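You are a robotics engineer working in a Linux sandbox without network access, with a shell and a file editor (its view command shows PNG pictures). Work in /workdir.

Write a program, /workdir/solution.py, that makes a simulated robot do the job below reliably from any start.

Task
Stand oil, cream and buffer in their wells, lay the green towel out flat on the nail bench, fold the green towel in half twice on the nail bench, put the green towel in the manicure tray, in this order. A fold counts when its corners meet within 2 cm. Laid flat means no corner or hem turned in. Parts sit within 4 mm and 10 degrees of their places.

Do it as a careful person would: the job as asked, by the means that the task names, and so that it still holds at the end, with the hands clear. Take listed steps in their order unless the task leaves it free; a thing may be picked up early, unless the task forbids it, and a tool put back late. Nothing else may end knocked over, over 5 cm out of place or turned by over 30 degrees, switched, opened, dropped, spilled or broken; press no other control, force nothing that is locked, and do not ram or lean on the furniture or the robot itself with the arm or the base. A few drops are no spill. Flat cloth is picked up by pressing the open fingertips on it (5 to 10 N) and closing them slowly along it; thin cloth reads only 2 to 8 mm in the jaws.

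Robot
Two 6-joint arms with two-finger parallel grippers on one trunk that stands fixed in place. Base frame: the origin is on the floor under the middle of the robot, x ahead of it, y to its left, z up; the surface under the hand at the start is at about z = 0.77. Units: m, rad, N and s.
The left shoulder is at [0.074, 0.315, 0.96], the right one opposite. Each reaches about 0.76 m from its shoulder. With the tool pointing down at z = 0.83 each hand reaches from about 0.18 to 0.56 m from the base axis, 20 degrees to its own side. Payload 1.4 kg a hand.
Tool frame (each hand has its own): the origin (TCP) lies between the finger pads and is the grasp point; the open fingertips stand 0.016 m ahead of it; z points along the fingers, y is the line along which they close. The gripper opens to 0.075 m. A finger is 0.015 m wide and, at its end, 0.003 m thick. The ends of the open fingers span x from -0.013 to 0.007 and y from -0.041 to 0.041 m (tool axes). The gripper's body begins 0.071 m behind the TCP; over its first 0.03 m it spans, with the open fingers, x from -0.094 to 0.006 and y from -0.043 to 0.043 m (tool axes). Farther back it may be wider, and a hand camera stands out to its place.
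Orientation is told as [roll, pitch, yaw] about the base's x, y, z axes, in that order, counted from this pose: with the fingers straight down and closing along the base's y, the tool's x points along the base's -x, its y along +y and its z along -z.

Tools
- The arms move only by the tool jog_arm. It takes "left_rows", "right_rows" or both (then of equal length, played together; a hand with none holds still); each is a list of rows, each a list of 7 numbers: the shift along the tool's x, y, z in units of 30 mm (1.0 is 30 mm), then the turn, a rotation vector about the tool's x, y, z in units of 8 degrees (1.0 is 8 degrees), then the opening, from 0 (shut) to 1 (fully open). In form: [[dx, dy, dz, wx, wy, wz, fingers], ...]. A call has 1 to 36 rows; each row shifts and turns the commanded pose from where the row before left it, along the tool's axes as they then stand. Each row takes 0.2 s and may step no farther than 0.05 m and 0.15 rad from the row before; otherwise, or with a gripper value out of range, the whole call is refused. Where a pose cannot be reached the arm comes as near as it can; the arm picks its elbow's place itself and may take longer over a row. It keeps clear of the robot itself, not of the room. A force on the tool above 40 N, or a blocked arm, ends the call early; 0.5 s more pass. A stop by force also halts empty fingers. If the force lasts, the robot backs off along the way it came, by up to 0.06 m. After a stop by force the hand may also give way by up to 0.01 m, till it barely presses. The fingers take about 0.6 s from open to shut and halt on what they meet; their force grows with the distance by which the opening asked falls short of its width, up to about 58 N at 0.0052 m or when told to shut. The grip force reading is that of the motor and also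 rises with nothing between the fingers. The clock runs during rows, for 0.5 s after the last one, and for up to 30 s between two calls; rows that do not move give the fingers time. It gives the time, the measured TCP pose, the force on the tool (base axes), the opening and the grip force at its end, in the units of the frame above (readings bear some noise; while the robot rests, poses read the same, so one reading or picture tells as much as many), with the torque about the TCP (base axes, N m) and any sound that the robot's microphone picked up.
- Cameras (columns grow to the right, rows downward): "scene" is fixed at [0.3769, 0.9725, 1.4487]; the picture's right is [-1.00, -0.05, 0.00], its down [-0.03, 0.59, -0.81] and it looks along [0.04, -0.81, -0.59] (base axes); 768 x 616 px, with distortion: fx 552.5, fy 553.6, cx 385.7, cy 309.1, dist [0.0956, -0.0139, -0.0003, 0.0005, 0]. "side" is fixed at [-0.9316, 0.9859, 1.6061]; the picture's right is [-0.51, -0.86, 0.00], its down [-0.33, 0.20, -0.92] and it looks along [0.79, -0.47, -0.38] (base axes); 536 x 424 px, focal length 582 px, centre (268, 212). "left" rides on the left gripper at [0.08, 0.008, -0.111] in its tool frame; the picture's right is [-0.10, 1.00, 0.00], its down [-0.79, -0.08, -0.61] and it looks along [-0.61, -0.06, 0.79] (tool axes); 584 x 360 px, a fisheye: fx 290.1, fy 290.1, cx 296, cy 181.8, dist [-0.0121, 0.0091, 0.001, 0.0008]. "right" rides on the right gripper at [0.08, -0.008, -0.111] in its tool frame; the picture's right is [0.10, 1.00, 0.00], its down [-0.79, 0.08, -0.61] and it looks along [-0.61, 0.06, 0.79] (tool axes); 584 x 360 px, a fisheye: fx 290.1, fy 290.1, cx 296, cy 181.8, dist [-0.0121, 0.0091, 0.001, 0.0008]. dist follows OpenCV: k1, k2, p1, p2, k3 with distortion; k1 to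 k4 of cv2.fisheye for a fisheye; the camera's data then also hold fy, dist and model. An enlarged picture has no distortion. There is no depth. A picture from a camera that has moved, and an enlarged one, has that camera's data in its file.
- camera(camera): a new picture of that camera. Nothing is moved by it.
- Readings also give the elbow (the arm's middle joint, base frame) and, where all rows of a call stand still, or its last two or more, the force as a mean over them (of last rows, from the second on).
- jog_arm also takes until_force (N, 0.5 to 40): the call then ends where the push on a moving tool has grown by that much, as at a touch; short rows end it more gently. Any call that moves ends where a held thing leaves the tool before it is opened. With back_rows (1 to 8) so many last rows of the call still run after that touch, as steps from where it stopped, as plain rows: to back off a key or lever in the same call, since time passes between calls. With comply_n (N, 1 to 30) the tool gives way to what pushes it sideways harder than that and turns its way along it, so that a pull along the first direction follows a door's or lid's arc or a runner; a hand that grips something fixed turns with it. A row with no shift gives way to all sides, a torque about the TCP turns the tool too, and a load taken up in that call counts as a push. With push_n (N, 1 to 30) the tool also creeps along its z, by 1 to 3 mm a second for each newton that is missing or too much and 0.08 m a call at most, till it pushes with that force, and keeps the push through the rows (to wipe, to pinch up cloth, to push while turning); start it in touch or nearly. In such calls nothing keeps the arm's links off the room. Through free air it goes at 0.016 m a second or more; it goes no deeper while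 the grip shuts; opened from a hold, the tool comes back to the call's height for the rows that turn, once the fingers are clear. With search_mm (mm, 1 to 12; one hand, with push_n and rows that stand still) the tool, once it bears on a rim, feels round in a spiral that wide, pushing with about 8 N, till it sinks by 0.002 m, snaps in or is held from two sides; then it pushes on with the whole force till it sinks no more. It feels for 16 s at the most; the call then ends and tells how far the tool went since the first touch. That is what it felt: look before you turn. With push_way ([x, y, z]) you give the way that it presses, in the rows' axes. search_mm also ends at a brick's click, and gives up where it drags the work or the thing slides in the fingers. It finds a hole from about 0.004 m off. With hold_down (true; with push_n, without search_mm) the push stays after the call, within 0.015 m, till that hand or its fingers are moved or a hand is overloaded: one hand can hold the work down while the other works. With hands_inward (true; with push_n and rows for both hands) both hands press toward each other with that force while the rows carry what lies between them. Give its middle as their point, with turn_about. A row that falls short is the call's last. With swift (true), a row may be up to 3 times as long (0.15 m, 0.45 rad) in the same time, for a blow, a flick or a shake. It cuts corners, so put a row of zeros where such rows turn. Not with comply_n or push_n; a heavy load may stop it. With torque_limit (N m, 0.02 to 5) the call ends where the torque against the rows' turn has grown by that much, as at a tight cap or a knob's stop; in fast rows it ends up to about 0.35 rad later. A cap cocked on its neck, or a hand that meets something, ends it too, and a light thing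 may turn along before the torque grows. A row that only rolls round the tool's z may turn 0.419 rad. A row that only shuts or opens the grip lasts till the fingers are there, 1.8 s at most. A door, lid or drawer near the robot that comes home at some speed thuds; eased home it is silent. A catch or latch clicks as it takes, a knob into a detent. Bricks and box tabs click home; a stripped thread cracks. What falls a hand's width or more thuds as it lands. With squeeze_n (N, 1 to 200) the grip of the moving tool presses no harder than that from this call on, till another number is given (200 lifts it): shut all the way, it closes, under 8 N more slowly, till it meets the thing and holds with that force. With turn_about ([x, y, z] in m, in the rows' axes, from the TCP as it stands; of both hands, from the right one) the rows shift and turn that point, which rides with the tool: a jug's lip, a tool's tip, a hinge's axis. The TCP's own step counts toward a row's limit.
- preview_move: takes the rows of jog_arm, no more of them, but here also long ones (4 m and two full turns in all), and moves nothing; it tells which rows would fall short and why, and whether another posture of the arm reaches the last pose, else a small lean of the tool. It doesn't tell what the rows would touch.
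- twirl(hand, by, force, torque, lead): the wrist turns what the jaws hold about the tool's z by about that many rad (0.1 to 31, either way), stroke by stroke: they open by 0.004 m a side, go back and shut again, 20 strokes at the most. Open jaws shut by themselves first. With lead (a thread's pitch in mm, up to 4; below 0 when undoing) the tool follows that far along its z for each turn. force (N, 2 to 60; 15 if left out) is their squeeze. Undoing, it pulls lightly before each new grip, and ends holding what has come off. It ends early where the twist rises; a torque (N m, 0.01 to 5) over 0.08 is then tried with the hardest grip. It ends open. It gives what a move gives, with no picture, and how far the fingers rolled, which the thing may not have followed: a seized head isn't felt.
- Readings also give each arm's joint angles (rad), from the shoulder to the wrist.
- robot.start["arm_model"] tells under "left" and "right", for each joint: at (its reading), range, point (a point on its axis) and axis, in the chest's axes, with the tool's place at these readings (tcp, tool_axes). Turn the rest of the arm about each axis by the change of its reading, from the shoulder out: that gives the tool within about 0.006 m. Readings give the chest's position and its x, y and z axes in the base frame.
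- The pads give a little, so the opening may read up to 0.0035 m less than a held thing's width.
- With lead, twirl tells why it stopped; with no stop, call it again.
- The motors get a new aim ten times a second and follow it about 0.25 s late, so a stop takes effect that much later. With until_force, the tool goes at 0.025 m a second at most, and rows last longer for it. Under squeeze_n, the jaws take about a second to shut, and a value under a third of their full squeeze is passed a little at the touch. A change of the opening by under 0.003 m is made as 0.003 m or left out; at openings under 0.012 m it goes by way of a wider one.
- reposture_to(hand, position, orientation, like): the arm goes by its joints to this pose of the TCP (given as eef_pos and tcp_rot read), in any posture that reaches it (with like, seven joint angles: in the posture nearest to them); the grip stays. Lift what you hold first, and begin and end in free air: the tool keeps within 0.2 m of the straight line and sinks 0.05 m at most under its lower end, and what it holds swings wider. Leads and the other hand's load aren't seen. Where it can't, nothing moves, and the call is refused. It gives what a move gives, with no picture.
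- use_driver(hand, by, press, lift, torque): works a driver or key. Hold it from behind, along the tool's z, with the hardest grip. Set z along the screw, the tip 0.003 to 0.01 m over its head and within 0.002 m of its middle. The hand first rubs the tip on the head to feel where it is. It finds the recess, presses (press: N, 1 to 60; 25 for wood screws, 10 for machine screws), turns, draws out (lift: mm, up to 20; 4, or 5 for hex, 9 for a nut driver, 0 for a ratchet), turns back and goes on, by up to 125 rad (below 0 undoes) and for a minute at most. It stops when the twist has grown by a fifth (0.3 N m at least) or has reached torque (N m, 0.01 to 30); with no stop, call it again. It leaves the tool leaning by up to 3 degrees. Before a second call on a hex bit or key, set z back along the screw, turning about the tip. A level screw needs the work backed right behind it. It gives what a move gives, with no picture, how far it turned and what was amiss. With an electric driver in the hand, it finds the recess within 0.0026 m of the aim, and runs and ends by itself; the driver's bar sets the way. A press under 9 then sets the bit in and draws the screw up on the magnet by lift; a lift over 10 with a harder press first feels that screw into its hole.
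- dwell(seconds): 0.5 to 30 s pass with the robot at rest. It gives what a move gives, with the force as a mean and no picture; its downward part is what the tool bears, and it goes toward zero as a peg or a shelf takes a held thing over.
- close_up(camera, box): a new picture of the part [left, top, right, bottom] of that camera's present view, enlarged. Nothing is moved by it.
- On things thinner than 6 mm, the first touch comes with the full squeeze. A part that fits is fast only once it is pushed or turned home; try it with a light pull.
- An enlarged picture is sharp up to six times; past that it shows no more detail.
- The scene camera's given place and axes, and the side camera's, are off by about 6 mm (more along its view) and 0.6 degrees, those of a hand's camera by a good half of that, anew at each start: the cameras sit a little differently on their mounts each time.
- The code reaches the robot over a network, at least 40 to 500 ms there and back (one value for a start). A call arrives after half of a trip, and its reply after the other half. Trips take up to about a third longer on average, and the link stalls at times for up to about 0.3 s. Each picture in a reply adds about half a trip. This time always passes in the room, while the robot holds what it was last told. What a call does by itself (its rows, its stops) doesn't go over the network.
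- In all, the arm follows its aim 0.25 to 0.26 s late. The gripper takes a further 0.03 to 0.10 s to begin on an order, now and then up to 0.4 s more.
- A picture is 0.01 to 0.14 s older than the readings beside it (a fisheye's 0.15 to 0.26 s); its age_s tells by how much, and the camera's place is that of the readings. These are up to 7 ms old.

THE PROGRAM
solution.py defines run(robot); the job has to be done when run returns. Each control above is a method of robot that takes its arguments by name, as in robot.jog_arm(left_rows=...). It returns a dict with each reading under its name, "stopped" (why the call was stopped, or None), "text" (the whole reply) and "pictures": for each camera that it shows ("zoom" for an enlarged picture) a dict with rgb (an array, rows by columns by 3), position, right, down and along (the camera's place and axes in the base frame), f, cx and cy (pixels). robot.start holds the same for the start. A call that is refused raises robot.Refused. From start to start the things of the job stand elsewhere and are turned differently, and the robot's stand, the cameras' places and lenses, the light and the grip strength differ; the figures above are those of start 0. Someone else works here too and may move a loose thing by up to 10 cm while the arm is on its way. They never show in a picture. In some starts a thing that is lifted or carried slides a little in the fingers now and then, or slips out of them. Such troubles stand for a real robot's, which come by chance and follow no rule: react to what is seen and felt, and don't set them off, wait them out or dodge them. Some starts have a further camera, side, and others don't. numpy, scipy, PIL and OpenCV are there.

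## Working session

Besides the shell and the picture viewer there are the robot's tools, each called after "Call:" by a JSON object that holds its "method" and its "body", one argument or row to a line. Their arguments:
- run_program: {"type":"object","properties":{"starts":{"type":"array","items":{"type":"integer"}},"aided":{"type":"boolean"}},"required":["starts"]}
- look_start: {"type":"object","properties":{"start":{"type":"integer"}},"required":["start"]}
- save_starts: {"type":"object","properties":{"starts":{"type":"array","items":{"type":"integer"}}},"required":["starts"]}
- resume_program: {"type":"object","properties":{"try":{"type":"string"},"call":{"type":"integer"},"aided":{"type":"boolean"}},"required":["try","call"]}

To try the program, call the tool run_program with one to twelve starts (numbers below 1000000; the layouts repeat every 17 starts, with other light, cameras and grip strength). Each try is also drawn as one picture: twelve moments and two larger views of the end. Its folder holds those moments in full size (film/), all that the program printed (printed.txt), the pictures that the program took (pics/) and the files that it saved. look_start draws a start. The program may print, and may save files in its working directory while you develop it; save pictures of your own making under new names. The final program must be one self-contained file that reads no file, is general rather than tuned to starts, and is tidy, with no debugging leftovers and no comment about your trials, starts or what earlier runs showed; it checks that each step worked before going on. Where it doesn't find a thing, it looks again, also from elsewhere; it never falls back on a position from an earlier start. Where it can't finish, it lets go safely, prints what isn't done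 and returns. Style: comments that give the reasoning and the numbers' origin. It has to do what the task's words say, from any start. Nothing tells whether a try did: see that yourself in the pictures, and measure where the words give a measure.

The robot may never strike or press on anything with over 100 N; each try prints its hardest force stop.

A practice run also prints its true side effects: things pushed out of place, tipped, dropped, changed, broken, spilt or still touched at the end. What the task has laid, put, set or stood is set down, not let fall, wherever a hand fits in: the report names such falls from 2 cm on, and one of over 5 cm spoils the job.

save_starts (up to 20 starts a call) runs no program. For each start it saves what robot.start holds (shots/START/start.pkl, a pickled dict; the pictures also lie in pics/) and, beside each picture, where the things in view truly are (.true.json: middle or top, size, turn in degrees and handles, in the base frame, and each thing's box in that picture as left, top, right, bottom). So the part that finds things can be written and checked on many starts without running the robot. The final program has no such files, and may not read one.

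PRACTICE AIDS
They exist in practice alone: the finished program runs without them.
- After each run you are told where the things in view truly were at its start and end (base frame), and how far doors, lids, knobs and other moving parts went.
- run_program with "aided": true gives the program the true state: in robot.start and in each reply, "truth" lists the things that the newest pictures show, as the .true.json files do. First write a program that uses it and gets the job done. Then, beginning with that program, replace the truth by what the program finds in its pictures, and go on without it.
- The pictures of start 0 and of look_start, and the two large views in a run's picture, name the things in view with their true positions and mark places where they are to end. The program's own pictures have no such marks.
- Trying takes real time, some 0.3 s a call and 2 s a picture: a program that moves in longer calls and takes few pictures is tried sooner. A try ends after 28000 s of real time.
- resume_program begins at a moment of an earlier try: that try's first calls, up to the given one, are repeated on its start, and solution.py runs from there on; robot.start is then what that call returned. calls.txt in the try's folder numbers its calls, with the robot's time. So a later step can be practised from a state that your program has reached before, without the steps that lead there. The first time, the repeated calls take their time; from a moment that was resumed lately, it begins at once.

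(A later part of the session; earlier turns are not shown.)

```bash
cd /workdir && ls && cat build.sh && wc -l src/* && cat src/k_fold.py
```

```text
__pycache__
an1.py
an2.py
an3.py
an4.py
an5.py
an6.py
big.py
build.sh
cache
clean.py
cyc.py
fake.py
fit1.pkl
iv.py
lg.py
pics
runs
rv.py
sh2.py
shots
showsn.py
solution.py
src
start0
strip.py
sv.py
t_e.py
t_feat.py
t_g1.py
t_items.py
t_loc.py
t_oil.py
t_over.py
t_plan.py
t_reach.py
t_reach2.py
t_reach3.py
t_reach4.py
t_s2.py
t_set.py
t_set2.py
t_set3.py
t_shape.py
t_sight.py
t_swap.py
t_tray.py
t_ts.py
t_w.py
tools.py
tv.py
undef.py
v
zv.py
#!/bin/bash
cd /workdir; cat src/[a-w]_*.py src/x_dev.py ${@:-src/x_run.py} > solution.py; python3 -m py_compile solution.py && date
    77 src/a_head.py
   225 src/b_arm.py
   186 src/c_rig.py
   115 src/d_view.py
   170 src/e_tray.py
   116 src/f_cal.py
    37 src/g_bench.py
   341 src/g_items.py
   172 src/h_cloth.py
   275 src/i_pinch.py
   222 src/j_spread.py
   280 src/k_fold.py
    44 src/m_main.py
    20 src/x_arm.py
   144 src/x_dev.py
    39 src/x_exp.py
    76 src/x_f1.py
    65 src/x_f2.py
    80 src/x_f3.py
    73 src/x_f4.py
    39 src/x_f5.py
    19 src/x_fr.py
    11 src/x_g0.py
   115 src/x_g1.py
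    52 src/x_lib.py
     0 src/x_none.py
    12 src/x_p1.py
    38 src/x_pv.py
     5 src/x_run.py
    77 src/x_vis.py
  3125 total


class Folder:
    """Folds the flat towel twice and puts it in the tray."""

    INSET = 0.03    # how far from the short hems the first fold is pinched
    # The second fold leaves the outer layer 2 cm behind the inner one, as it has farther to go round. Pinches that
    # are turned by this much (rad) slide the halves of the first fold along each other, which makes up for half of it.
    SKEW = 0.22
    TILT = -0.41    # rad: at the packet's fold, this brings the outer fingertip lower than the inner by its thickness
    CURL = 0.3      # rad: rolled on to this tilt, the hand slides the layers back by as much as the tray's rim drags them

    def __init__(self, hands, tray, standing):
        self.hands, self.rig, self.bench, self.tray, self.standing = hands, hands.rig, hands.bench, tray, standing
        # The once folded towel is laid where the right hand reaches its left end and the left hand its middle.
        self.home = np.array([min(self.bench.edge + 0.11, 0.5), min(-0.14, tray.box(0)[:, 1].min() - LONG / 2 - 0.042)])
        self.packet, self.toward_fold = None, None  # about where the twice folded towel lies, and the way to its fold

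    @staticmethod
    def axes(cloth):
        """The middle of the towel's rectangle, the way of its longer sides (to the left), and its length and width."""
        a, b, c, _ = corners = cloth.rectangle()
        long, short = sorted([a - b, c - b], key=np.linalg.norm, reverse=True)
        return corners.mean(0), unit(long) * np.sign(long[1]), np.linalg.norm(long), np.linalg.norm(short)

    def checked(self, cloth, lengths, widths, what):
        """The towel, if it makes a full rectangle of about this size. Layers that do not meet make it larger."""
        _, _, length, width = self.axes(cloth)
        log(what, mm([length, width]), 'fill %.2f' % (cloth.area / length / width), pairs(), tw())
        if not (lengths[0] < length < lengths[1] and widths[0] < width < widths[1] and cloth.area > 0.8 * length * width):
            raise Lost("the towel is not %s" % what)
        return cloth

    def see_flat(self):
        cloth = Spreader(self.hands).inspect()
        if not Spreader.is_flat(cloth):
            raise Lost("the towel no longer lies flat")
        return cloth

    def first_fold(self, cloth):
        """Long hem onto long hem, with both hands.

        A pinch leaves a ripple that would spoil the corners' meeting, so the towel is pinched on the line of the fold.
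        Lifted, its halves hang side by side with their corners free, and they are drawn down onto the bench together.
        """
        hands, rig = self.hands, self.rig
        middle, along, _, _ = self.axes(cloth)
        ahead = -left_of(along)
        places = {}
        for arm in rig.arms:
            xy = middle + arm.side * along * (LONG / 2 - self.INSET)
            places[arm] = xy, hands.steady(arm, [at(xy, BENCH_Z + h) for h in (-0.01, 0.03)], heading(-arm.side * along) + self.SKEW)
        hands.hover(places, hands.OPENING)
        for arm, (xy, R) in places.items():
            near, outward = Cloth([rig.look(arm)]), arm.side * along
            centre, end = near.centre(xy, ahead, 0.018), near.border(xy - 0.02 * outward, outward, 0.03)
            if true('green towel'): C = corners(); ends = C[np.argsort(C[:, 1] * arm.side)[2:], :2]; log(' true', mm(np.dot(ends.mean(0) - centre, ahead)), mm(dist(*ends)))  #DEV
            log(' free', [mm(c) for c, _, _ in near.free_corners()])
            log(' centre', arm.name, mm(centre - xy), 'inset', mm(dist(end, xy)), 'width', mm(dist(near.border(xy, ahead, 0.018), near.border(xy, -ahead, 0.018))))
            if dist(centre, xy) > 0.025 or abs(np.dot(end - xy, outward) - self.INSET) > 0.025:
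                raise Lost("the towel has been moved")
            # The upper half comes to lie some millimetres too far ahead, which a pinch beyond the middle takes back.
            places[arm] = centre + (0.0025 - 0.001 * arm.side) * ahead, R
        hands.lift({arm: (xy, R, (0, 0)) for arm, (xy, R) in places.items()}, 0.003, 0.003)
        span, depth = dist(*(xy for xy, _ in places.values())), SHORT / 2 - hands.OPENING / 2
        routes = {}
        for arm, (xy, R) in places.items():
            end, R = self.home + [-0.07, arm.side * span / 2], rot_z(-self.SKEW) @ R
            # The way down is shallow while the hems touch, so that both halves trail and neither can splay forward.
            routes[arm] = [hands.slanted(arm, at(xy, BENCH_Z + depth + 0.045), R)] + [
                hands.slanted(arm, at(end + [back, 0], BENCH_Z + h), rot_z(-heading(ahead)) @ R) for back, h in (
                    (depth + 0.08, depth + 0.05), (depth + 0.075, depth + 0.035), (depth - 0.025, depth - 0.025),
                    (0.03, 0.035), (0, 0.012))]
        hands.convey({arm: route[:2] for arm, route in routes.items()}, 0.12, rest=3)
        log(' hangs', [mm(a.gap) for a in rig.arms], [mm(a.tip()) for a in rig.arms], [round(np.degrees(a.lean())) for a in rig.arms], tw())
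        hands.convey({arm: route[2:] for arm, route in routes.items()}, 0.1)
        log(' down', [mm(a.tip()) for a in rig.arms], tw())
        hands.release(rig.arms, 0.04)

    def see_strip(self):
        places = {arm: self.home + [-0.02, 0.16 * arm.side] for arm in self.rig.arms}
        cloth = self.hands.survey(places, CLOTH_Z + 0.003, 0.0)
        zoom(self.rig, self.rig.left, cloth.rectangle()[3]); zoom(self.rig, self.rig.right, cloth.rectangle()[2])  #DEV
        along = self.axes(self.checked(cloth, (0.39, 0.445), (0.125, 0.168), "folded once"))[1]
        # The corners are some 12 mm apart along the strip by design, so 15 mm across it is all that 2 cm leave.
        log(' notch', [mm(cloth.notch(side * along, -left_of(along))) for side in (1, -1)])
        if max(cloth.notch(side * along, -left_of(along)) for side in (1, -1)) > 0.015:
            raise Lost("the corners of the first fold do not meet")
        return cloth

    def second_fold(self, cloth):
        """Short hem onto short hem: the right hand turns the left half over like a page, and the other stays as it lies.

        One finger stands on the bench beyond the hem and sweeps both layers up against the other, which pins them.
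        """
        hands, rig, arm = self.hands, self.rig, self.rig.right
        opening, reach, inset = 0.07, 0.063, 0.042   # the inner finger stands so far from the short and the long hem
        along = self.axes(cloth)[1]
        start, goal = (cloth.extreme(side * along - left_of(along)) for side in (1, -1))
        along = unit(start - goal)
        ahead = -left_of(along)
        place = lambda: start - inset * ahead - along * (reach - opening / 2)
        yaw = heading(ahead)
        # Some lean keeps the hand's body from the extractor at the end of the turn.
        lean = max(hands.least_lean(arm, [(at(place() + 0.01 * along, BENCH_Z + h), yaw, -0.05) for h in (-0.01, 0.04)]), 0.25)
        R = hands.tilted(yaw, lean, -0.05)
        rig.park(rig.left)
        hands.hover({arm: (place(), R)}, opening)
        start = Cloth([rig.look(arm)], CLOTH_Z + 0.003).box_corner(start, along, ahead)
        if true('green towel'): C = corners()[:, :2]; log(' start', mm(start), mm((C - start) @ along), mm((C - start) @ ahead), 'lean %.0f' % np.degrees(lean))  #DEV
        hands.lift({arm: (place(), R, -along * opening / 2)}, 0.005, 0.006, 0.018)
        spot, held = hands.pinched[arm], start - hands.pressed[arm] + along * opening / 2
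        # By as much as the hand fell short of its sweep, the towel has been dragged to the left.
        goal = goal + along * (opening / 2 - np.dot(hands.pressed[arm] - spot, along))
        # Let go, the hem springs out to 23 mm less than the length it was held by, and 2 mm ahead (both measured).
        end = lambda: goal + along * (np.dot(held, along) - 0.023) - ahead * (np.dot(held, ahead) + 0.002)
        # The arc keeps inside the circle round the fold, so that the lower half is never pulled at.
        arc = lambda *stops: [hands.pose(at(spot + s * (end() - spot), BENCH_Z + h), hands.tilted(yaw, lean, tilt))
                              for s, h, tilt in stops]
        hands.convey({arm: arc((0.15, 0.055, 0), (0.4, 0.08, 0), (0.6, 0.08, 0))}, 0.1, rest=2)
        log(' mid', mm(arm.gap), 'held', mm(held), tw())
        try:
            if arm.gap < 0.006:
                raise Lost("a layer slipped from the fingers")
            goal = Cloth([rig.look(arm)], CLOTH_Z + 0.003).box_corner(goal, -along, ahead)
        except Lost:
            hands.convey({arm: arc((0.4, 0.08, 0), (0.15, 0.055, 0), (0, 0.02, 0))}, 0.1)
            raise
        if true('green towel'): C = corners()[:, :2]; log(' goal', mm(goal), mm((C - goal) @ along), mm((C - goal) @ ahead))  #DEV
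        route = arc((0.82, 0.06, 0.5), (0.94, 0.035, 0.8), (1, 0.016, 0.8))
        hands.convey({arm: route}, 0.1)
        rig.settle({arm: route[-1]}, 0.003, 1)
        log(' down', mm(arm.gap), mm(arm.tip() - at(end(), BENCH_Z)), tw())
        # Freed, the pinched hem springs open. The lower finger is then drawn out from under it.
        hands.release([arm], opening, {arm: UP}, at(-opening * along, 0.01))
        self.packet, self.toward_fold = goal + along * LONG / 4 - ahead * SHORT / 4, along

    def ground(self, xy):
        """The height of what the towel lies on there."""
        return Tray.FLOOR if np.all(abs(self.tray.to_own(xy)) < Tray.HALF) else BENCH_Z

    def see_packet(self, slack=0.015):
        """The twice folded towel. Once it has been handled it may look a little larger."""
        arm = self.rig.right if self.packet[1] < 0 else self.rig.left
        self.rig.park(self.rig.other(arm))
        cloth = self.hands.survey({arm: self.packet}, self.ground(self.packet) + 0.014, 0.0, twice=True)
        self.packet, along, _, _ = self.axes(cloth)
        self.toward_fold = along * np.sign(np.dot(along, self.toward_fold))
        zoom(self.rig, arm, cloth.rectangle()[2])  #DEV
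        return self.checked(cloth, (0.185 - slack, 0.23 + slack), (0.125 - slack, 0.172 + slack), "folded twice")

    def into_tray(self, cloth):
        """Take the packet by its fold, which holds all layers together, and draw it over the rim into the open part."""
        hands, rig, arm = self.hands, self.rig, self.rig.left
        self.tray = track_tray(rig, self.tray)[0]
        along, length = self.toward_fold, self.axes(cloth)[2]
        # One finger stands 12 mm beside the fold and pushes it up against the other, which pins the packet 26 mm in.
        # A deeper pinch would leave the lower half slack, and it would stay behind on the rim.
        outside, span = 0.012, 0.038
        yaw, xy = heading(-left_of(along)), self.packet + along * (length / 2 + outside - span / 2)
        ground, opening = self.ground(xy), span / np.cos(self.TILT)
        lean = hands.least_lean(arm, [(at(xy - along * back, ground + h), yaw, self.TILT)
                                      for back in (0, 0.03) for h in (-0.005, 0.035)])
        R = hands.tilted(yaw, lean, self.TILT)
        if clearance(hand_points(*hands.pose(at(xy, ground + 0.009), R), opening), self.tray.solids() + self.standing) < 0.003:
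            raise Lost("the hand has no room beside the towel")
        hands.hover({arm: (xy, R)}, opening, 0.06)
        near = Cloth([rig.look(arm)], ground + 0.014)
        seen = near.border(xy - 0.03 * along, along, 0.02) + along * (outside - span / 2)
        log(' fold', mm(seen - xy), 'lean', round(np.degrees(lean)), layers(True))
        if dist(seen, xy) > 0.03:
            raise Lost("the towel has been moved")
        hands.lift({arm: (seen, R, -along * span / 2)}, ground - BENCH_Z + 0.009, 0.0055)
        log(' lifted', layers())
        route = self.way_in(hands.pinched[arm], length, lean)
        try:
            for k, pose in enumerate(route if STEPWISE else ()):  #DEV
                hands.convey({arm: [pose]}, 0.1); log(' at', mm(arm.tip()), mm(arm.gap), layers())  #DEV
            if not STEPWISE:  #DEV
             hands.convey({arm: route}, 0.1)
        finally:
            self.toward_fold = way(arm.yaw() + np.pi / 2)
            self.packet = arm.tip()[:2] - 0.075 * self.toward_fold
        log(' down', mm(arm.tip()), mm(arm.gap), layers())
        hands.release([arm], 0.04)
        log(' released', layers())

    def way_in(self, spot, length, lean):
        """The poses by which the left hand draws the packet from a spot into the tray, and sets it down."""
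        hands, arm, tray = self.hands, self.rig.left, self.tray
        quarters = round(tray.yaw / (np.pi / 2))
        yaw, half = tray.yaw - quarters * np.pi / 2, tray.OPEN_HALF[1 - quarters % 2]
        ahead, inward, middle = way(yaw), way(yaw + np.pi / 2), tray.to_base(tray.OPEN_MIDDLE)[:2]
        # Stops: how far ahead of the open part's middle and how far beyond it, the height, and the hand's turn.
        # The packet's middle trails 3 cm less than half its length behind the fingers.
        lead = length / 2 - 0.03
        if 2 * half > length + 0.02:
            stops = [(-0.005, -half - 0.04, 0.06, 0), (-0.005, 0.0, 0.055, 0), (-0.005, lead - 0.01, 0.045, 0),
                     (-0.005, lead + 0.003, 0.028, 0)]
        else:
            # It only fits crosswise. So it comes in at the far side, and is swung round while its end is still on the rim.
            stops = [(0.035, -half - 0.04, 0.06, 0), (0.035, lead - 0.03, 0.055, 0), (-0.02, lead - 0.03, 0.05, 0.6),
                     (-0.065, 0.025, 0.045, 1.2), (-lead - 0.008, 0.0, 0.045, 1.65), (-lead - 0.01, 0.0, 0.028, 1.65)]
        stops = [(at(middle + u * ahead + v * inward, BENCH_Z + h), yaw + turn) for u, v, h, turn in stops]
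        while len(stops) > 2 and np.dot(stops[0][0][:2] - spot, self.toward_fold) < 0.04:
            del stops[0]
        # A trailing end follows late, so the hand swings a little beyond the line of entry first.
        aside, gap = (stops[0][0][:2] - spot) @ np.c_[ahead, inward]
        if gap > 0.15:
            stops.insert(0, (at(spot + 0.11 * inward + 1.2 * aside * ahead, BENCH_Z + 0.05), yaw))
        stops.insert(0, (at(spot + 0.03 * self.toward_fold, BENCH_Z + 0.05), heading(-left_of(self.toward_fold))))
        before = [hands.slanted(arm, tip, hands.tilted(turned, lean, self.TILT))
                  for tip, turned in stops[:-2] if self.ground(tip) == BENCH_Z]
        # In the tray, the hand's axes change no more than it takes to keep 15 mm from the things in the wells.
        options = []
        for new, tilt in itertools.product(np.arange(0, hands.MOST_LEAN, 0.025), np.linspace(self.TILT, self.CURL, 4)):
            poses = [hands.pose(tip, hands.tilted(turned, new, tilt)) for tip, turned in stops[len(before):]]
            if min(arm.room(*pose) for pose in poses) > 0:
                clear = min(clearance(hand_points(*pose, 0.04), self.standing) for pose in poses)
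                options.append((min(clear, 0.015) - 0.002 * abs(new - lean) + 0.004 * tilt, poses, new, tilt))
        if not options:
            raise Lost("the tray is out of the left hand's reach")
        log(' way in', 'lean %.2f' % lean, np.round(max(options, key=lambda option: option[0])[2:], 2), mm(max(o[0] for o in options)), mm(lead))
        return before + max(options, key=lambda option: option[0])[1]

    def in_tray(self, cloth):
        """Whether the packet lies within the tray's walls, and keeps off the wells."""
        own = self.tray.to_own(cloth.outline)
        log(' beyond', mm(own.min(0)), mm(own.max(0)))
        return np.all(abs(own) < Tray.HALF + 0.004) and own[:, 1].max() < Tray.WELLS["cream"][1] - 0.01

    def repeat(self, see, step, cloth=None):
        """Do a step, and again if it fails but leaves the towel in shape; see() objects if it does not."""
        for _ in range(3):
            cloth = cloth or see()
            try:
                return step(cloth)
            except Lost as lost:
                print("Trying again, as", lost)
                self.hands.put_down()
                cloth = None
        raise Lost("the towel cannot be taken up")

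    def fold(self, cloth):
        """Fold the flat towel twice, and return the packet."""
        self.repeat(self.see_flat, self.first_fold, cloth)
        self.repeat(self.see_strip, self.second_fold)
        return self.see_packet(0.0)

    def stow(self, cloth):
        """Put the packet in the tray, and draw it farther in if some of it is left outside."""
        for _ in range(3):
            self.repeat(self.see_packet, self.into_tray, cloth)
            cloth = self.see_packet()
            if self.in_tray(cloth):
                return
        raise Trouble("the towel does not lie within the tray")

    def run(self, done):
        """Do the towel's steps, and note each in done. If a fold goes wrong, the towel is laid out flat again."""
        first = len(done)
        for attempt in range(6):
            del done[first:]
            cloth, self.packet = Spreader(self.hands).run(), None
            done.append("flat")
            checkpoint(self.rig, 'flat%d' % attempt)  #DEV
            try:
                cloth = self.fold(cloth)
                done.append("folded")
                checkpoint(self.rig, 'packet', packet=self.packet)  #DEV
                self.stow(cloth)
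                done.append("in the tray")
                return
            except Lost as lost:
                if self.packet is not None and self.ground(self.packet) > BENCH_Z:
                    raise   # in the tray it cannot be spread again
                print("Trying again, as", lost)
                self.hands.put_down()
        del done[first:]
        raise Trouble("the folds do not come out right")
```

```bash
cd /workdir && cat src/m_main.py src/x_run.py src/x_g0.py src/x_dev.py fake.py
```

```text
# ------------------------------------------------------------------------------------------------ the job

STEPS = ["oil, cream and buffer stood in their wells", "the towel laid out flat", "the towel folded twice",
         "the towel put in the tray"]


def set_up(rig):
    """Calibrate, and take the measure of the bench. Returns the tray and the bench."""
    tray, views = calibrate(rig)
    bench = Bench(views, tray)
    for arm in rig.arms:
        arm.fence[1] = bench.mirror_end
    dev_gauge(rig, tray, bench)  #DEV
    return tray, bench


def job(robot):
    rig, done, hands = Rig(robot), [], None
    RIG[0] = rig  #DEV
    try:
        tray, bench = set_up(rig)
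        stander = Stander(rig, tray, bench)
        stander.run()
        done.append("stood")
        checkpoint(rig, 'stood')  #DEV
        standing = [item.solid() for item in stander.items]
        hands = Hands(rig, bench, [bench.extractor] + stander.tray.solids() + standing)
        Folder(hands, stander.tray, standing).run(done)
        # Whatever has left its well in the meantime is stood there again.
        done.remove("stood")
        stander.run()
        done.append("stood")
    except (Trouble, robot.Refused) as trouble:
        print("Stopped:", trouble)
    try:
        if hands:
            hands.put_down()
        rig.park()
    except (Trouble, robot.Refused) as trouble:
        print("The hands could not be drawn back:", trouble)
    missing = [step for step, key in zip(STEPS, ("stood", "flat", "folded", "in the tray")) if key not in done]
    print("Not done: " + "; ".join(missing) if missing else "The job is done.")

TMAX=880
@guarded
def run(robot):
    job(Rec(robot))

def dev_folder(robot, path):
    rig, d = resumed(robot, path)
    tray, bench = dev_setup(rig)
    its = items()
    for i in its: i.foot, i.yaw = tray.well(i.name), tray.yaw
    standing = [i.solid() for i in its]
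    hands = Hands(rig, bench, [bench.extractor] + tray.solids() + standing)
    f = Folder(hands, tray, standing); f.packet = d.get('packet')
    return rig, hands, f


# ---- development only
import pickle, time, os
np.set_printoptions(precision=4,suppress=True,linewidth=200)
RIG=[None]; LOG=[]; T0=time.time(); D=np.radians
def log(*a):
    r=RIG[0]
    with open('log.txt','a') as f: print('%6.1f %4d #%d'%(r.reply.get('time',0) if r else 0,time.time()-T0,r.robot.n if r else 0),*a,file=f)
def mm(v): return np.round(np.asarray(v)*1000,1)
def true(name,rig=None):
    for t in (rig or RIG[0]).robot.truth:
        if t['name']==name and 'top' not in t: return t
def keep(name,obj): pickle.dump(obj,open(name+'.pkl','wb'))
def cal_state(rig): return [(a.offset,a.shift,a.mount_turn,a.mount_shift) for a in rig.arms],rig.scene_turn,rig.scene_shift
def set_cal(rig,st):
    for a,s in zip(rig.arms,st[0]): a.offset,a.shift,a.mount_turn,a.mount_shift=s
    rig.scene_turn,rig.scene_shift=st[1:]
class Rec:
    """counts calls, keeps the truth and the readings"""
    def __init__(s,robot,start=None,n=0):
        s.r=robot; s.start=start or robot.start; s.n=n; s.Refused=robot.Refused; s.truth=robot.start.get('truth',[]); s.rows=[]
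    def __getattr__(s,name):
        f=getattr(s.r,name)
        def call(**k):
            r=f(**k); s.n+=1
            if r.get('truth'):
                new={(t['name'],'top' in t) for t in r['truth']}
                s.truth=list(r['truth'])+[t for t in s.truth if (t['name'],'top' in t) not in new]
            return r
        return call
def sid(robot):
    p=np.array(robot.start['pictures']['scene']['position']); return '%s'%('_'.join('%.4f'%v for v in p))
def checkpoint(rig,tag,**extra):
    st={k:v for k,v in rig.robot.start.items()}
    keep('ck_'+tag,dict(start=st,n=rig.robot.n,cal=cal_state(rig),cmd=[(a.command,a.grip) for a in rig.arms],**extra)); log('checkpoint',tag)
def resumed(robot,path):
    d=pickle.load(open(path,'rb')); rig=RIG[0]=Rig(Rec(robot,d['start'],d['n'])); set_cal(rig,d['cal'])
    now=robot.start if 'left_eef_pos' in robot.start else rig.robot.dwell(seconds=0.5)
    rig.take(now)
    for a,c in zip(rig.arms,d['cmd']):
        a.command,a.grip=c if c[0] is not None else (a.q+a.SAG,c[1])
    return rig,d
def variant(name):
    k=0
    while True:
        try: os.close(os.open('/workdir/cache/var_%s_%d'%(name,k),os.O_CREAT|os.O_EXCL)); return k
        except FileExistsError: k+=1
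def dev_setup(rig):
    """calibrate, or take it from the cache of this very start (development only)"""
    key='/workdir/cache/c_%s.pkl'%sid(rig.robot)
    if os.path.exists(key):
        st,tp,ty,bd,fence=pickle.load(open(key,'rb')); set_cal(rig,st); log('cached'); tray=Tray(tp[:2],ty)
        bench=Bench.__new__(Bench); bench.__dict__.update(bd); bench.extractor=Solid.__new__(Solid); bench.extractor.__dict__.update(bd['extractor'])
        for a in rig.arms: a.fence=np.array([tray.p[0]+Tray.MIRROR,fence[1]])
        bench.tray_side=tray.box(0)[:,1].min()
    else:
        tray,views=calibrate(rig); bench=Bench(views,tray)
        for a in rig.arms: a.fence[1]=bench.mirror_end
        data=pickle.dumps((cal_state(rig),tray.p,tray.yaw,dict(bench.__dict__,extractor=bench.extractor.__dict__),rig.left.fence)); open(key,'wb').write(data)
    dev_gauge(rig,tray,bench,False)
    return tray,bench
def dev_gauge(rig,tray,bench,save=True):
    if save: open('/workdir/cache/c_%s.pkl'%sid(rig.robot),'wb').write(pickle.dumps((cal_state(rig),tray.p,tray.yaw,dict(bench.__dict__,extractor=bench.extractor.__dict__),rig.left.fence)))
    T=true('manicure tray'); top=[t for t in rig.robot.truth if t['name']=='nail bench']
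    if T and top:
        turn=wrap(tray.yaw-D(T['yaw'])); GAUGE[:]=[rot_z(turn),tray.p-rot_z(turn)@at(T['centre'][:2],tray.p[2])]
        top=gauge(top[0]['top'])
        log('bench edge',mm(bench.edge-top[0]+0.215),'middle',mm(bench.middle-top[1]),'mirror',mm(bench.mirror_end-top[1]-0.26),'gauge %.1f'%np.degrees(turn))
GAUGE=[np.eye(3),np.zeros(3)]
def gauge(p): return np.asarray(p)@GAUGE[0].T+GAUGE[1]
def off_corner(xy): return np.linalg.norm(corners()[:,:2]-xy,axis=1).min() if true('green towel') else -1
_look=Rig.look
def look(self,arm=None,at_points=None):
    import sys
    return keepview(_look(self,arm,at_points),TAG.pop() if TAG else sys._getframe(1).f_code.co_name.strip('<>'))
Rig.look=look; TAG=[]
def corners(rig=None): return gauge(true('green towel',rig)['own_corners'])
def tw():
    t=true('green towel')
    return (str(np.round(corners()*1000-[0,0,770]).astype(int).tolist())+' open %.2f top %.3f'%(t['lies_open'],t['top_z'])+str({k:v for k,v in t.items() if k not in('name','centre','corners','top_z','own_corners','lies_open','box')} or '')) if t else ''
def keepview(v,tag):
    rig=RIG[0]; LOG.append(0)
    pickle.dump(dict(tag=tag,cam=v.arm.name if v.arm else 'scene',pic=v.picture,p=v.p,R=v.R,towel=true('green towel'),poses=[a.pose() for a in rig.arms],gaps=[a.gap for a in rig.arms],gauge=list(GAUGE)),open('s%03d_%s.pkl'%(len(LOG),tag),'wb')); return v
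def snap(rig,tag,arm=None,pts=None):
    if SNAP: TAG.append(tag); rig.look(arm,pts)
    return ''
SNAP=False
def resume_any(robot,n,call=0):
    st=pickle.load(open('/workdir/shots/%d/start.pkl'%n,'rb')); rig=RIG[0]=Rig(Rec(robot,st,call)); rig.tray,rig.bench=dev_setup(rig)
    rig.take(rig.robot.dwell(seconds=0.5))
    for a in rig.arms: a.command=a.q+a.SAG; a.grip=0.0 if a.gap<0.016 else min(a.gap/0.075,1)
    return rig

NAMES={'oil':'cuticle oil','cream':'hand cream','buffer':'nail buffer'}
def true_foot(item):
    t=true(NAMES[item.name]); return gauge(t['centre'])-[0,0,item.height/2] if t else None
def off_item(item):
    t=true(NAMES[item.name])
    if not t or item.foot is None: return None
    return list(mm(item.foot-true_foot(item)))+([round(np.degrees(wrap(item.yaw-heading(GAUGE[0][:,0])-D(t['yaw']),np.pi/2)),1)] if item.square else [])
def snap_item(rig,item,held):
    if not true(NAMES[item.name]): return ''
    snap(rig,'held',rig.left); p,R=rig.left.pose(); t=true(NAMES[item.name])
    return 'true-model %s %s'%(mm(true_foot(item)-p-R@held[0]),{k:v for k,v in t.items() if k not in('name','centre','size','box')})
SWEEP=1; TMAX=900

def guarded(f):
    def run(robot):
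        try: f(robot)
        except Trouble as t:
            import traceback; log('TROUBLE',t,[f.name for f in traceback.extract_tb(t.__traceback__)][2:]); print('trouble',t)
        except Exception as e:
            import traceback; open('log.txt','a').write(traceback.format_exc()); print('CRASH',repr(e)[:150])
        log('end')
    return run

def keep_sight(item,views,foot,axes,tray):
    LOG.append(0); t=true(NAMES[item.name])
    keep('g%03d_%s'%(len(LOG),item.name),dict(name=item.name,views=[dict(pic=v.picture,p=v.p,R=v.R,hands=v.hands) for v in views],foot=foot,axes=axes,tray=(tray.p,tray.yaw),true=true_foot(item),t=t)); return ''

def pairs():
    if not true('green towel'): return ''
    C=corners(); return 'pairs '+' '.join('%d%d:%s'%(a,b,np.round(1000*(C[a]-C[b])).astype(int).tolist()) for a,b in itertools.combinations(range(4),2) if dist(C[a],C[b])<0.1)

def zoom(rig,arm,xy):
    TAG.append('zoom'); rig.look(arm,[at(xy+[a,b],CLOTH_Z+0.01) for a in (-0.09,0.03) for b in (-0.06,0.06)])
import builtins
def print(*a,**k):
    if k: return builtins.print(*a,**k)
    log('PRINT',*a)
    if not str(a[0]).startswith('Trying'): builtins.print(*a)

STEPWISE=False
ORDER=[]
def layers(reset=False):
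    """corners relative to the bottom one, from the bottom up"""
    if not true('green towel'): return ''
    C=corners()
    if reset or not ORDER:
        o=np.argsort(C[:,2]); b=o[0]; ORDER[:]=[b,3-b,(3-b)^1,b^1]
    T=true('manicure tray')
    return 'L1 %s rel %s tray %s'%(np.round(C[ORDER[0]]*1000).astype(int).tolist(),np.round((C[ORDER[1:]]-C[ORDER[0]])*1000).astype(int).tolist(),(mm(T['centre'][:2]).tolist(),T['yaw']) if T else '')
def side_zoom(rig,arm,r=0.08):
    TAG.append('side'); rig.look(None,[arm.tip()+[a,b,c] for a in (-r,r) for b in (-r,r/2) for c in (-0.02,0.03)])
"""A stand-in robot for dry runs: ideal kinematics, no physics. Pictures show a fixed green polygon."""
import sys, pickle, json, numpy as np, cv2, os
from scipy.spatial.transform import Rotation
import solution as S
GAP=[0.0045]
class Fake:
    class Refused(Exception): pass
    def __init__(s,i,poly=None):
        s.start=pickle.load(open(f'/workdir/shots/{i}/start.pkl','rb'))
        s.truth=json.load(open(f'/workdir/shots/{i}/pics/000_scene.true.json'))['things']; s.start['truth']=s.truth
        s.arms={n:S.Arm(n,s.start) for n in S.HANDS}; s.cmd={n:a.reading for n,a in s.arms.items()}
        s.pose=dict(s.cmd); s.gap={n:0.075 for n in S.HANDS}; s.t=0; s.poly=poly; s.rel={}; s.trace=[]
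        for n in S.HANDS:
            v=S.View(s.start['pictures'][n]); p,R=s.cmd[n]; s.rel[n]=(R.T@(v.p-p),R.T@v.R)
    def reply(s,**k):
        r=dict(stopped=None,time=s.t,truth=s.truth,**k)
        for n,(p,R) in s.pose.items():
            ch=s.arms[n].chain; q=ch.solve(p,R); a=np.zeros(7); a[ch.USED]=(q-ch.zero)*ch.sign
            r.update({n+'_eef_pos':list(p),n+'_tcp_rot':list(Rotation.from_matrix(R@S.DOWN.T).as_euler('xyz')),n+'_joint angles':list(a),n+'_opening':s.gap[n],n+'_contact_force':[0,0,0],n+'_moment':[0,0,0]})
        return r
    def jog_arm(s,**k):
        for n in S.HANDS:
            rows=k.get(n+'_rows')
            if not rows: continue
            assert len(rows)<=36
            ch=s.arms[n].chain; q=ch.solve(*s.pose[n])
            for r in rows:
                p,R=s.cmd[n]; assert np.linalg.norm(r[:3])*0.03<=0.05 and np.linalg.norm(r[3:6])*np.radians(8)<=0.15 and 0<=r[6]<=1,r
                s.cmd[n]=(p+R@np.array(r[:3])*0.03,R@S.rot_vec(np.radians(8)*np.array(r[3:6])))
                c=ch.solve(*s.cmd[n])-S.Arm.SAG; q=np.clip(q,c-S.Arm.PLAY,c+S.Arm.PLAY)
                p,R=ch.pose(q); p[2]+=max(0,0.773-(p+R@S.TIP)[2]); s.pose[n]=(p,R); s.gap[n]=max(GAP[0],r[6]*0.075); s.trace.append((n,p,R,s.gap[n]))
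        s.t+=0.2*max(len(k.get(n+'_rows') or []) for n in S.HANDS)+0.7
        return s.reply()
    def dwell(s,seconds): s.t+=seconds; return s.reply()
    def shot(s,n):
        pic=dict(s.start['pictures'][n])
        if n!='scene':
            p,R=s.pose[n]; pic['position']=p+R@s.rel[n][0]; pic['right'],pic['down'],pic['along']=(R@s.rel[n][1]).T
        v=S.View(pic); im=np.empty_like(v.rgb); im[:]=(200,150,90)
        P=np.concatenate([np.linspace(a,b,30) for a,b in zip(s.poly,np.roll(s.poly,-1,0))]); 
        cv2.fillPoly(im,[(np.clip(v.project(np.c_[P,np.full(len(P),0.773)]),-3e3,3e3)*16).astype(np.int32)],(80,130,80),cv2.LINE_AA,4); pic['rgb']=im; return pic
    def camera(s,camera): return dict(pictures={camera:s.shot(camera)},truth=s.truth)
    def close_up(s,camera,box): return dict(pictures={'zoom':s.shot(camera)},truth=s.truth)
def go(i,fn=None):
    d='/tmp/fk%d'%i; os.makedirs(d,exist_ok=True); os.chdir(d); os.system('rm -f '+d+'/*')
    f=Fake(i); b=[t for t in f.truth if t['name']=='nail bench'][0]['top']; tr=[t for t in f.truth if t['name']=='manicure tray'][0]
    e=b[0]-0.215; m=min((tr['centre'][1]-0.145+b[1]-0.26)/2,b[1]-0.02)
    f.poly=np.array([[e+0.02,m-0.2],[e+0.29,m-0.2],[e+0.29,m+0.2],[e+0.02,m+0.2]])
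    S.keepview=lambda v,t:v; S.SNAP=False
    rig=S.RIG[0]=S.Rig(S.Rec(f)); tray=S.Tray(tr['centre'][:2],np.radians(tr['yaw'])); B=S.Bench.__new__(S.Bench); B.edge,B.middle,B.mirror_end,B.tray_side=e,m,b[1]+0.26,tray.box(0)[:,1].min()
    B.extractor=S.Solid([e+0.33,b[1]-0.41],0.845,(0.11,0.153))
    for a in rig.arms: a.fence=np.array([tray.p[0]+0.158,B.mirror_end])
    its=S.items()
    for it in its: it.foot,it.yaw=tray.well(it.name),tray.yaw
    hands=S.Hands(rig,B,[B.extractor]+tray.solids()+[it.solid() for it in its]); f.tray=tray; S.track_tray=lambda rig,tray:(rig.park(),(tray,None))[1]; S.checkpoint=lambda *a,**k:0; S.true=lambda *a:None
    fn(f,hands)
    for nm,so in (('ext',hands.solids[:1]),('tray',hands.solids[1:5]),('items',hands.solids[5:])):
        cl=min((round(1000*S.clearance(S.hand_points(p,R,g),so)),n[0],np.round(p-B.place(0,0),2).tolist()) for n,p,R,g in f.trace[::2])
        if cl[0]<20: print(' ',nm,cl,end='')
    print('  time',round(f.t))
def step(name,fn,*a):
    try: return fn(*a)
    except S.Trouble as t:
        import traceback; print('  ',name,repr(t),[(f.name,f.lineno) for f in traceback.extract_tb(t.__traceback__)][1:])
def rect(x0,x1,y0,y1): return np.array([[x0,y0],[x1,y0],[x1,y1],[x0,y1]])
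def spread(f,h):
    sp=S.Spreader(h); L,R=h.rig.arms; P=f.poly; B=h.bench; pl=lambda *uv: np.array([B.place(u,v)[:2] for u,v in uv])
    c=step('insp',sp.inspect); print('  flat',sp.is_flat(c),end=''); hem=sp.near_hem(c)
    for lay in (sp.lay_outward,sp.lay_inward):
        span=step('near',sp.take_hem,c,hem); step(lay.__name__,lay,span)
    print(' ',[l.split('hangs')[1].strip() for l in open('log.txt') if 'hangs' in l],end='')
    if EXP: return
    drag=sp.drag; lay=sp.join
    sv=h.survey
    def d():
        def s2(*a,**k):
            g=R.tip()[:2]; t=sp.trailing; n=S.left_of(t); f.poly=np.array([g-0.02*t+0.02*n,g-0.02*t-0.03*n,g+0.33*t-0.07*n,g+0.42*t,g+0.36*t+0.06*n]); return sv(*a,**k)
        h.survey=s2
        try: return drag()
        finally: h.survey=sv
    def l(*a):
        lay(*a); f.poly=pl((0.3,0.2),(0.06,0.08),(0.3,-0.19))
    sp.drag=d; sp.join=l
    for k in range(3):
        f.poly=pl((0.05,0.05),(0.05,-0.1),(0.22,-0.12),(0.2,0.08)); c=sp.inspect(); step('corner',sp.take_corner,c); step('open',sp.open_out); h.put_down()
    step('corner',sp.take_corner,sp.inspect()); h.carry({R:[(B.place(0.1,0,0.4),None)]}); h.put_down()
def fold(f,h):
    GAP[0]=0.008
    fo=S.Folder(h,f.tray,h.solids[-3:]); c=step('insp',fo.see_flat); marks=[len(f.trace)]
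    step('f1',fo.first_fold,c); marks.append(len(f.trace)); x,y=fo.home
    f.poly=rect(x-0.075,x+0.07,y-0.207,y+0.207); c=fo.see_strip(); step('f2',fo.second_fold,c); marks.append(len(f.trace))
    f.poly=rect(x-0.075,x+0.07,y-0.207,y-0.0); fo.packet=np.array([x,y-0.1]); c=fo.see_packet()
    step('tray',fo.into_tray,c); marks.append(len(f.trace))
    x,y=f.tray.to_base(f.tray.OPEN_MIDDLE)[:2]; f.poly=rect(x-0.07,x+0.07,y-0.135,y+0.07); c=step('see',fo.see_packet)
    if c: print(' in',fo.in_tray(c),end=''); step('again',fo.into_tray,c)
    print('  lean',[[round(np.degrees(fn([np.arccos(-R[2,2]) for n,p,R,g in f.trace[a:b] if g<0.01] or [0]))) for fn in (min,max)] for a,b in zip(marks,marks[1:])],[l.split('way in')[1].strip() for l in open('log.txt') if 'way in' in l],end='')
EXP=int(os.environ.get('EXP',0))
if __name__=='__main__':
    for i in map(int,sys.argv[2:]): print('start',i,end=''); go(i,globals()[sys.argv[1]])
```

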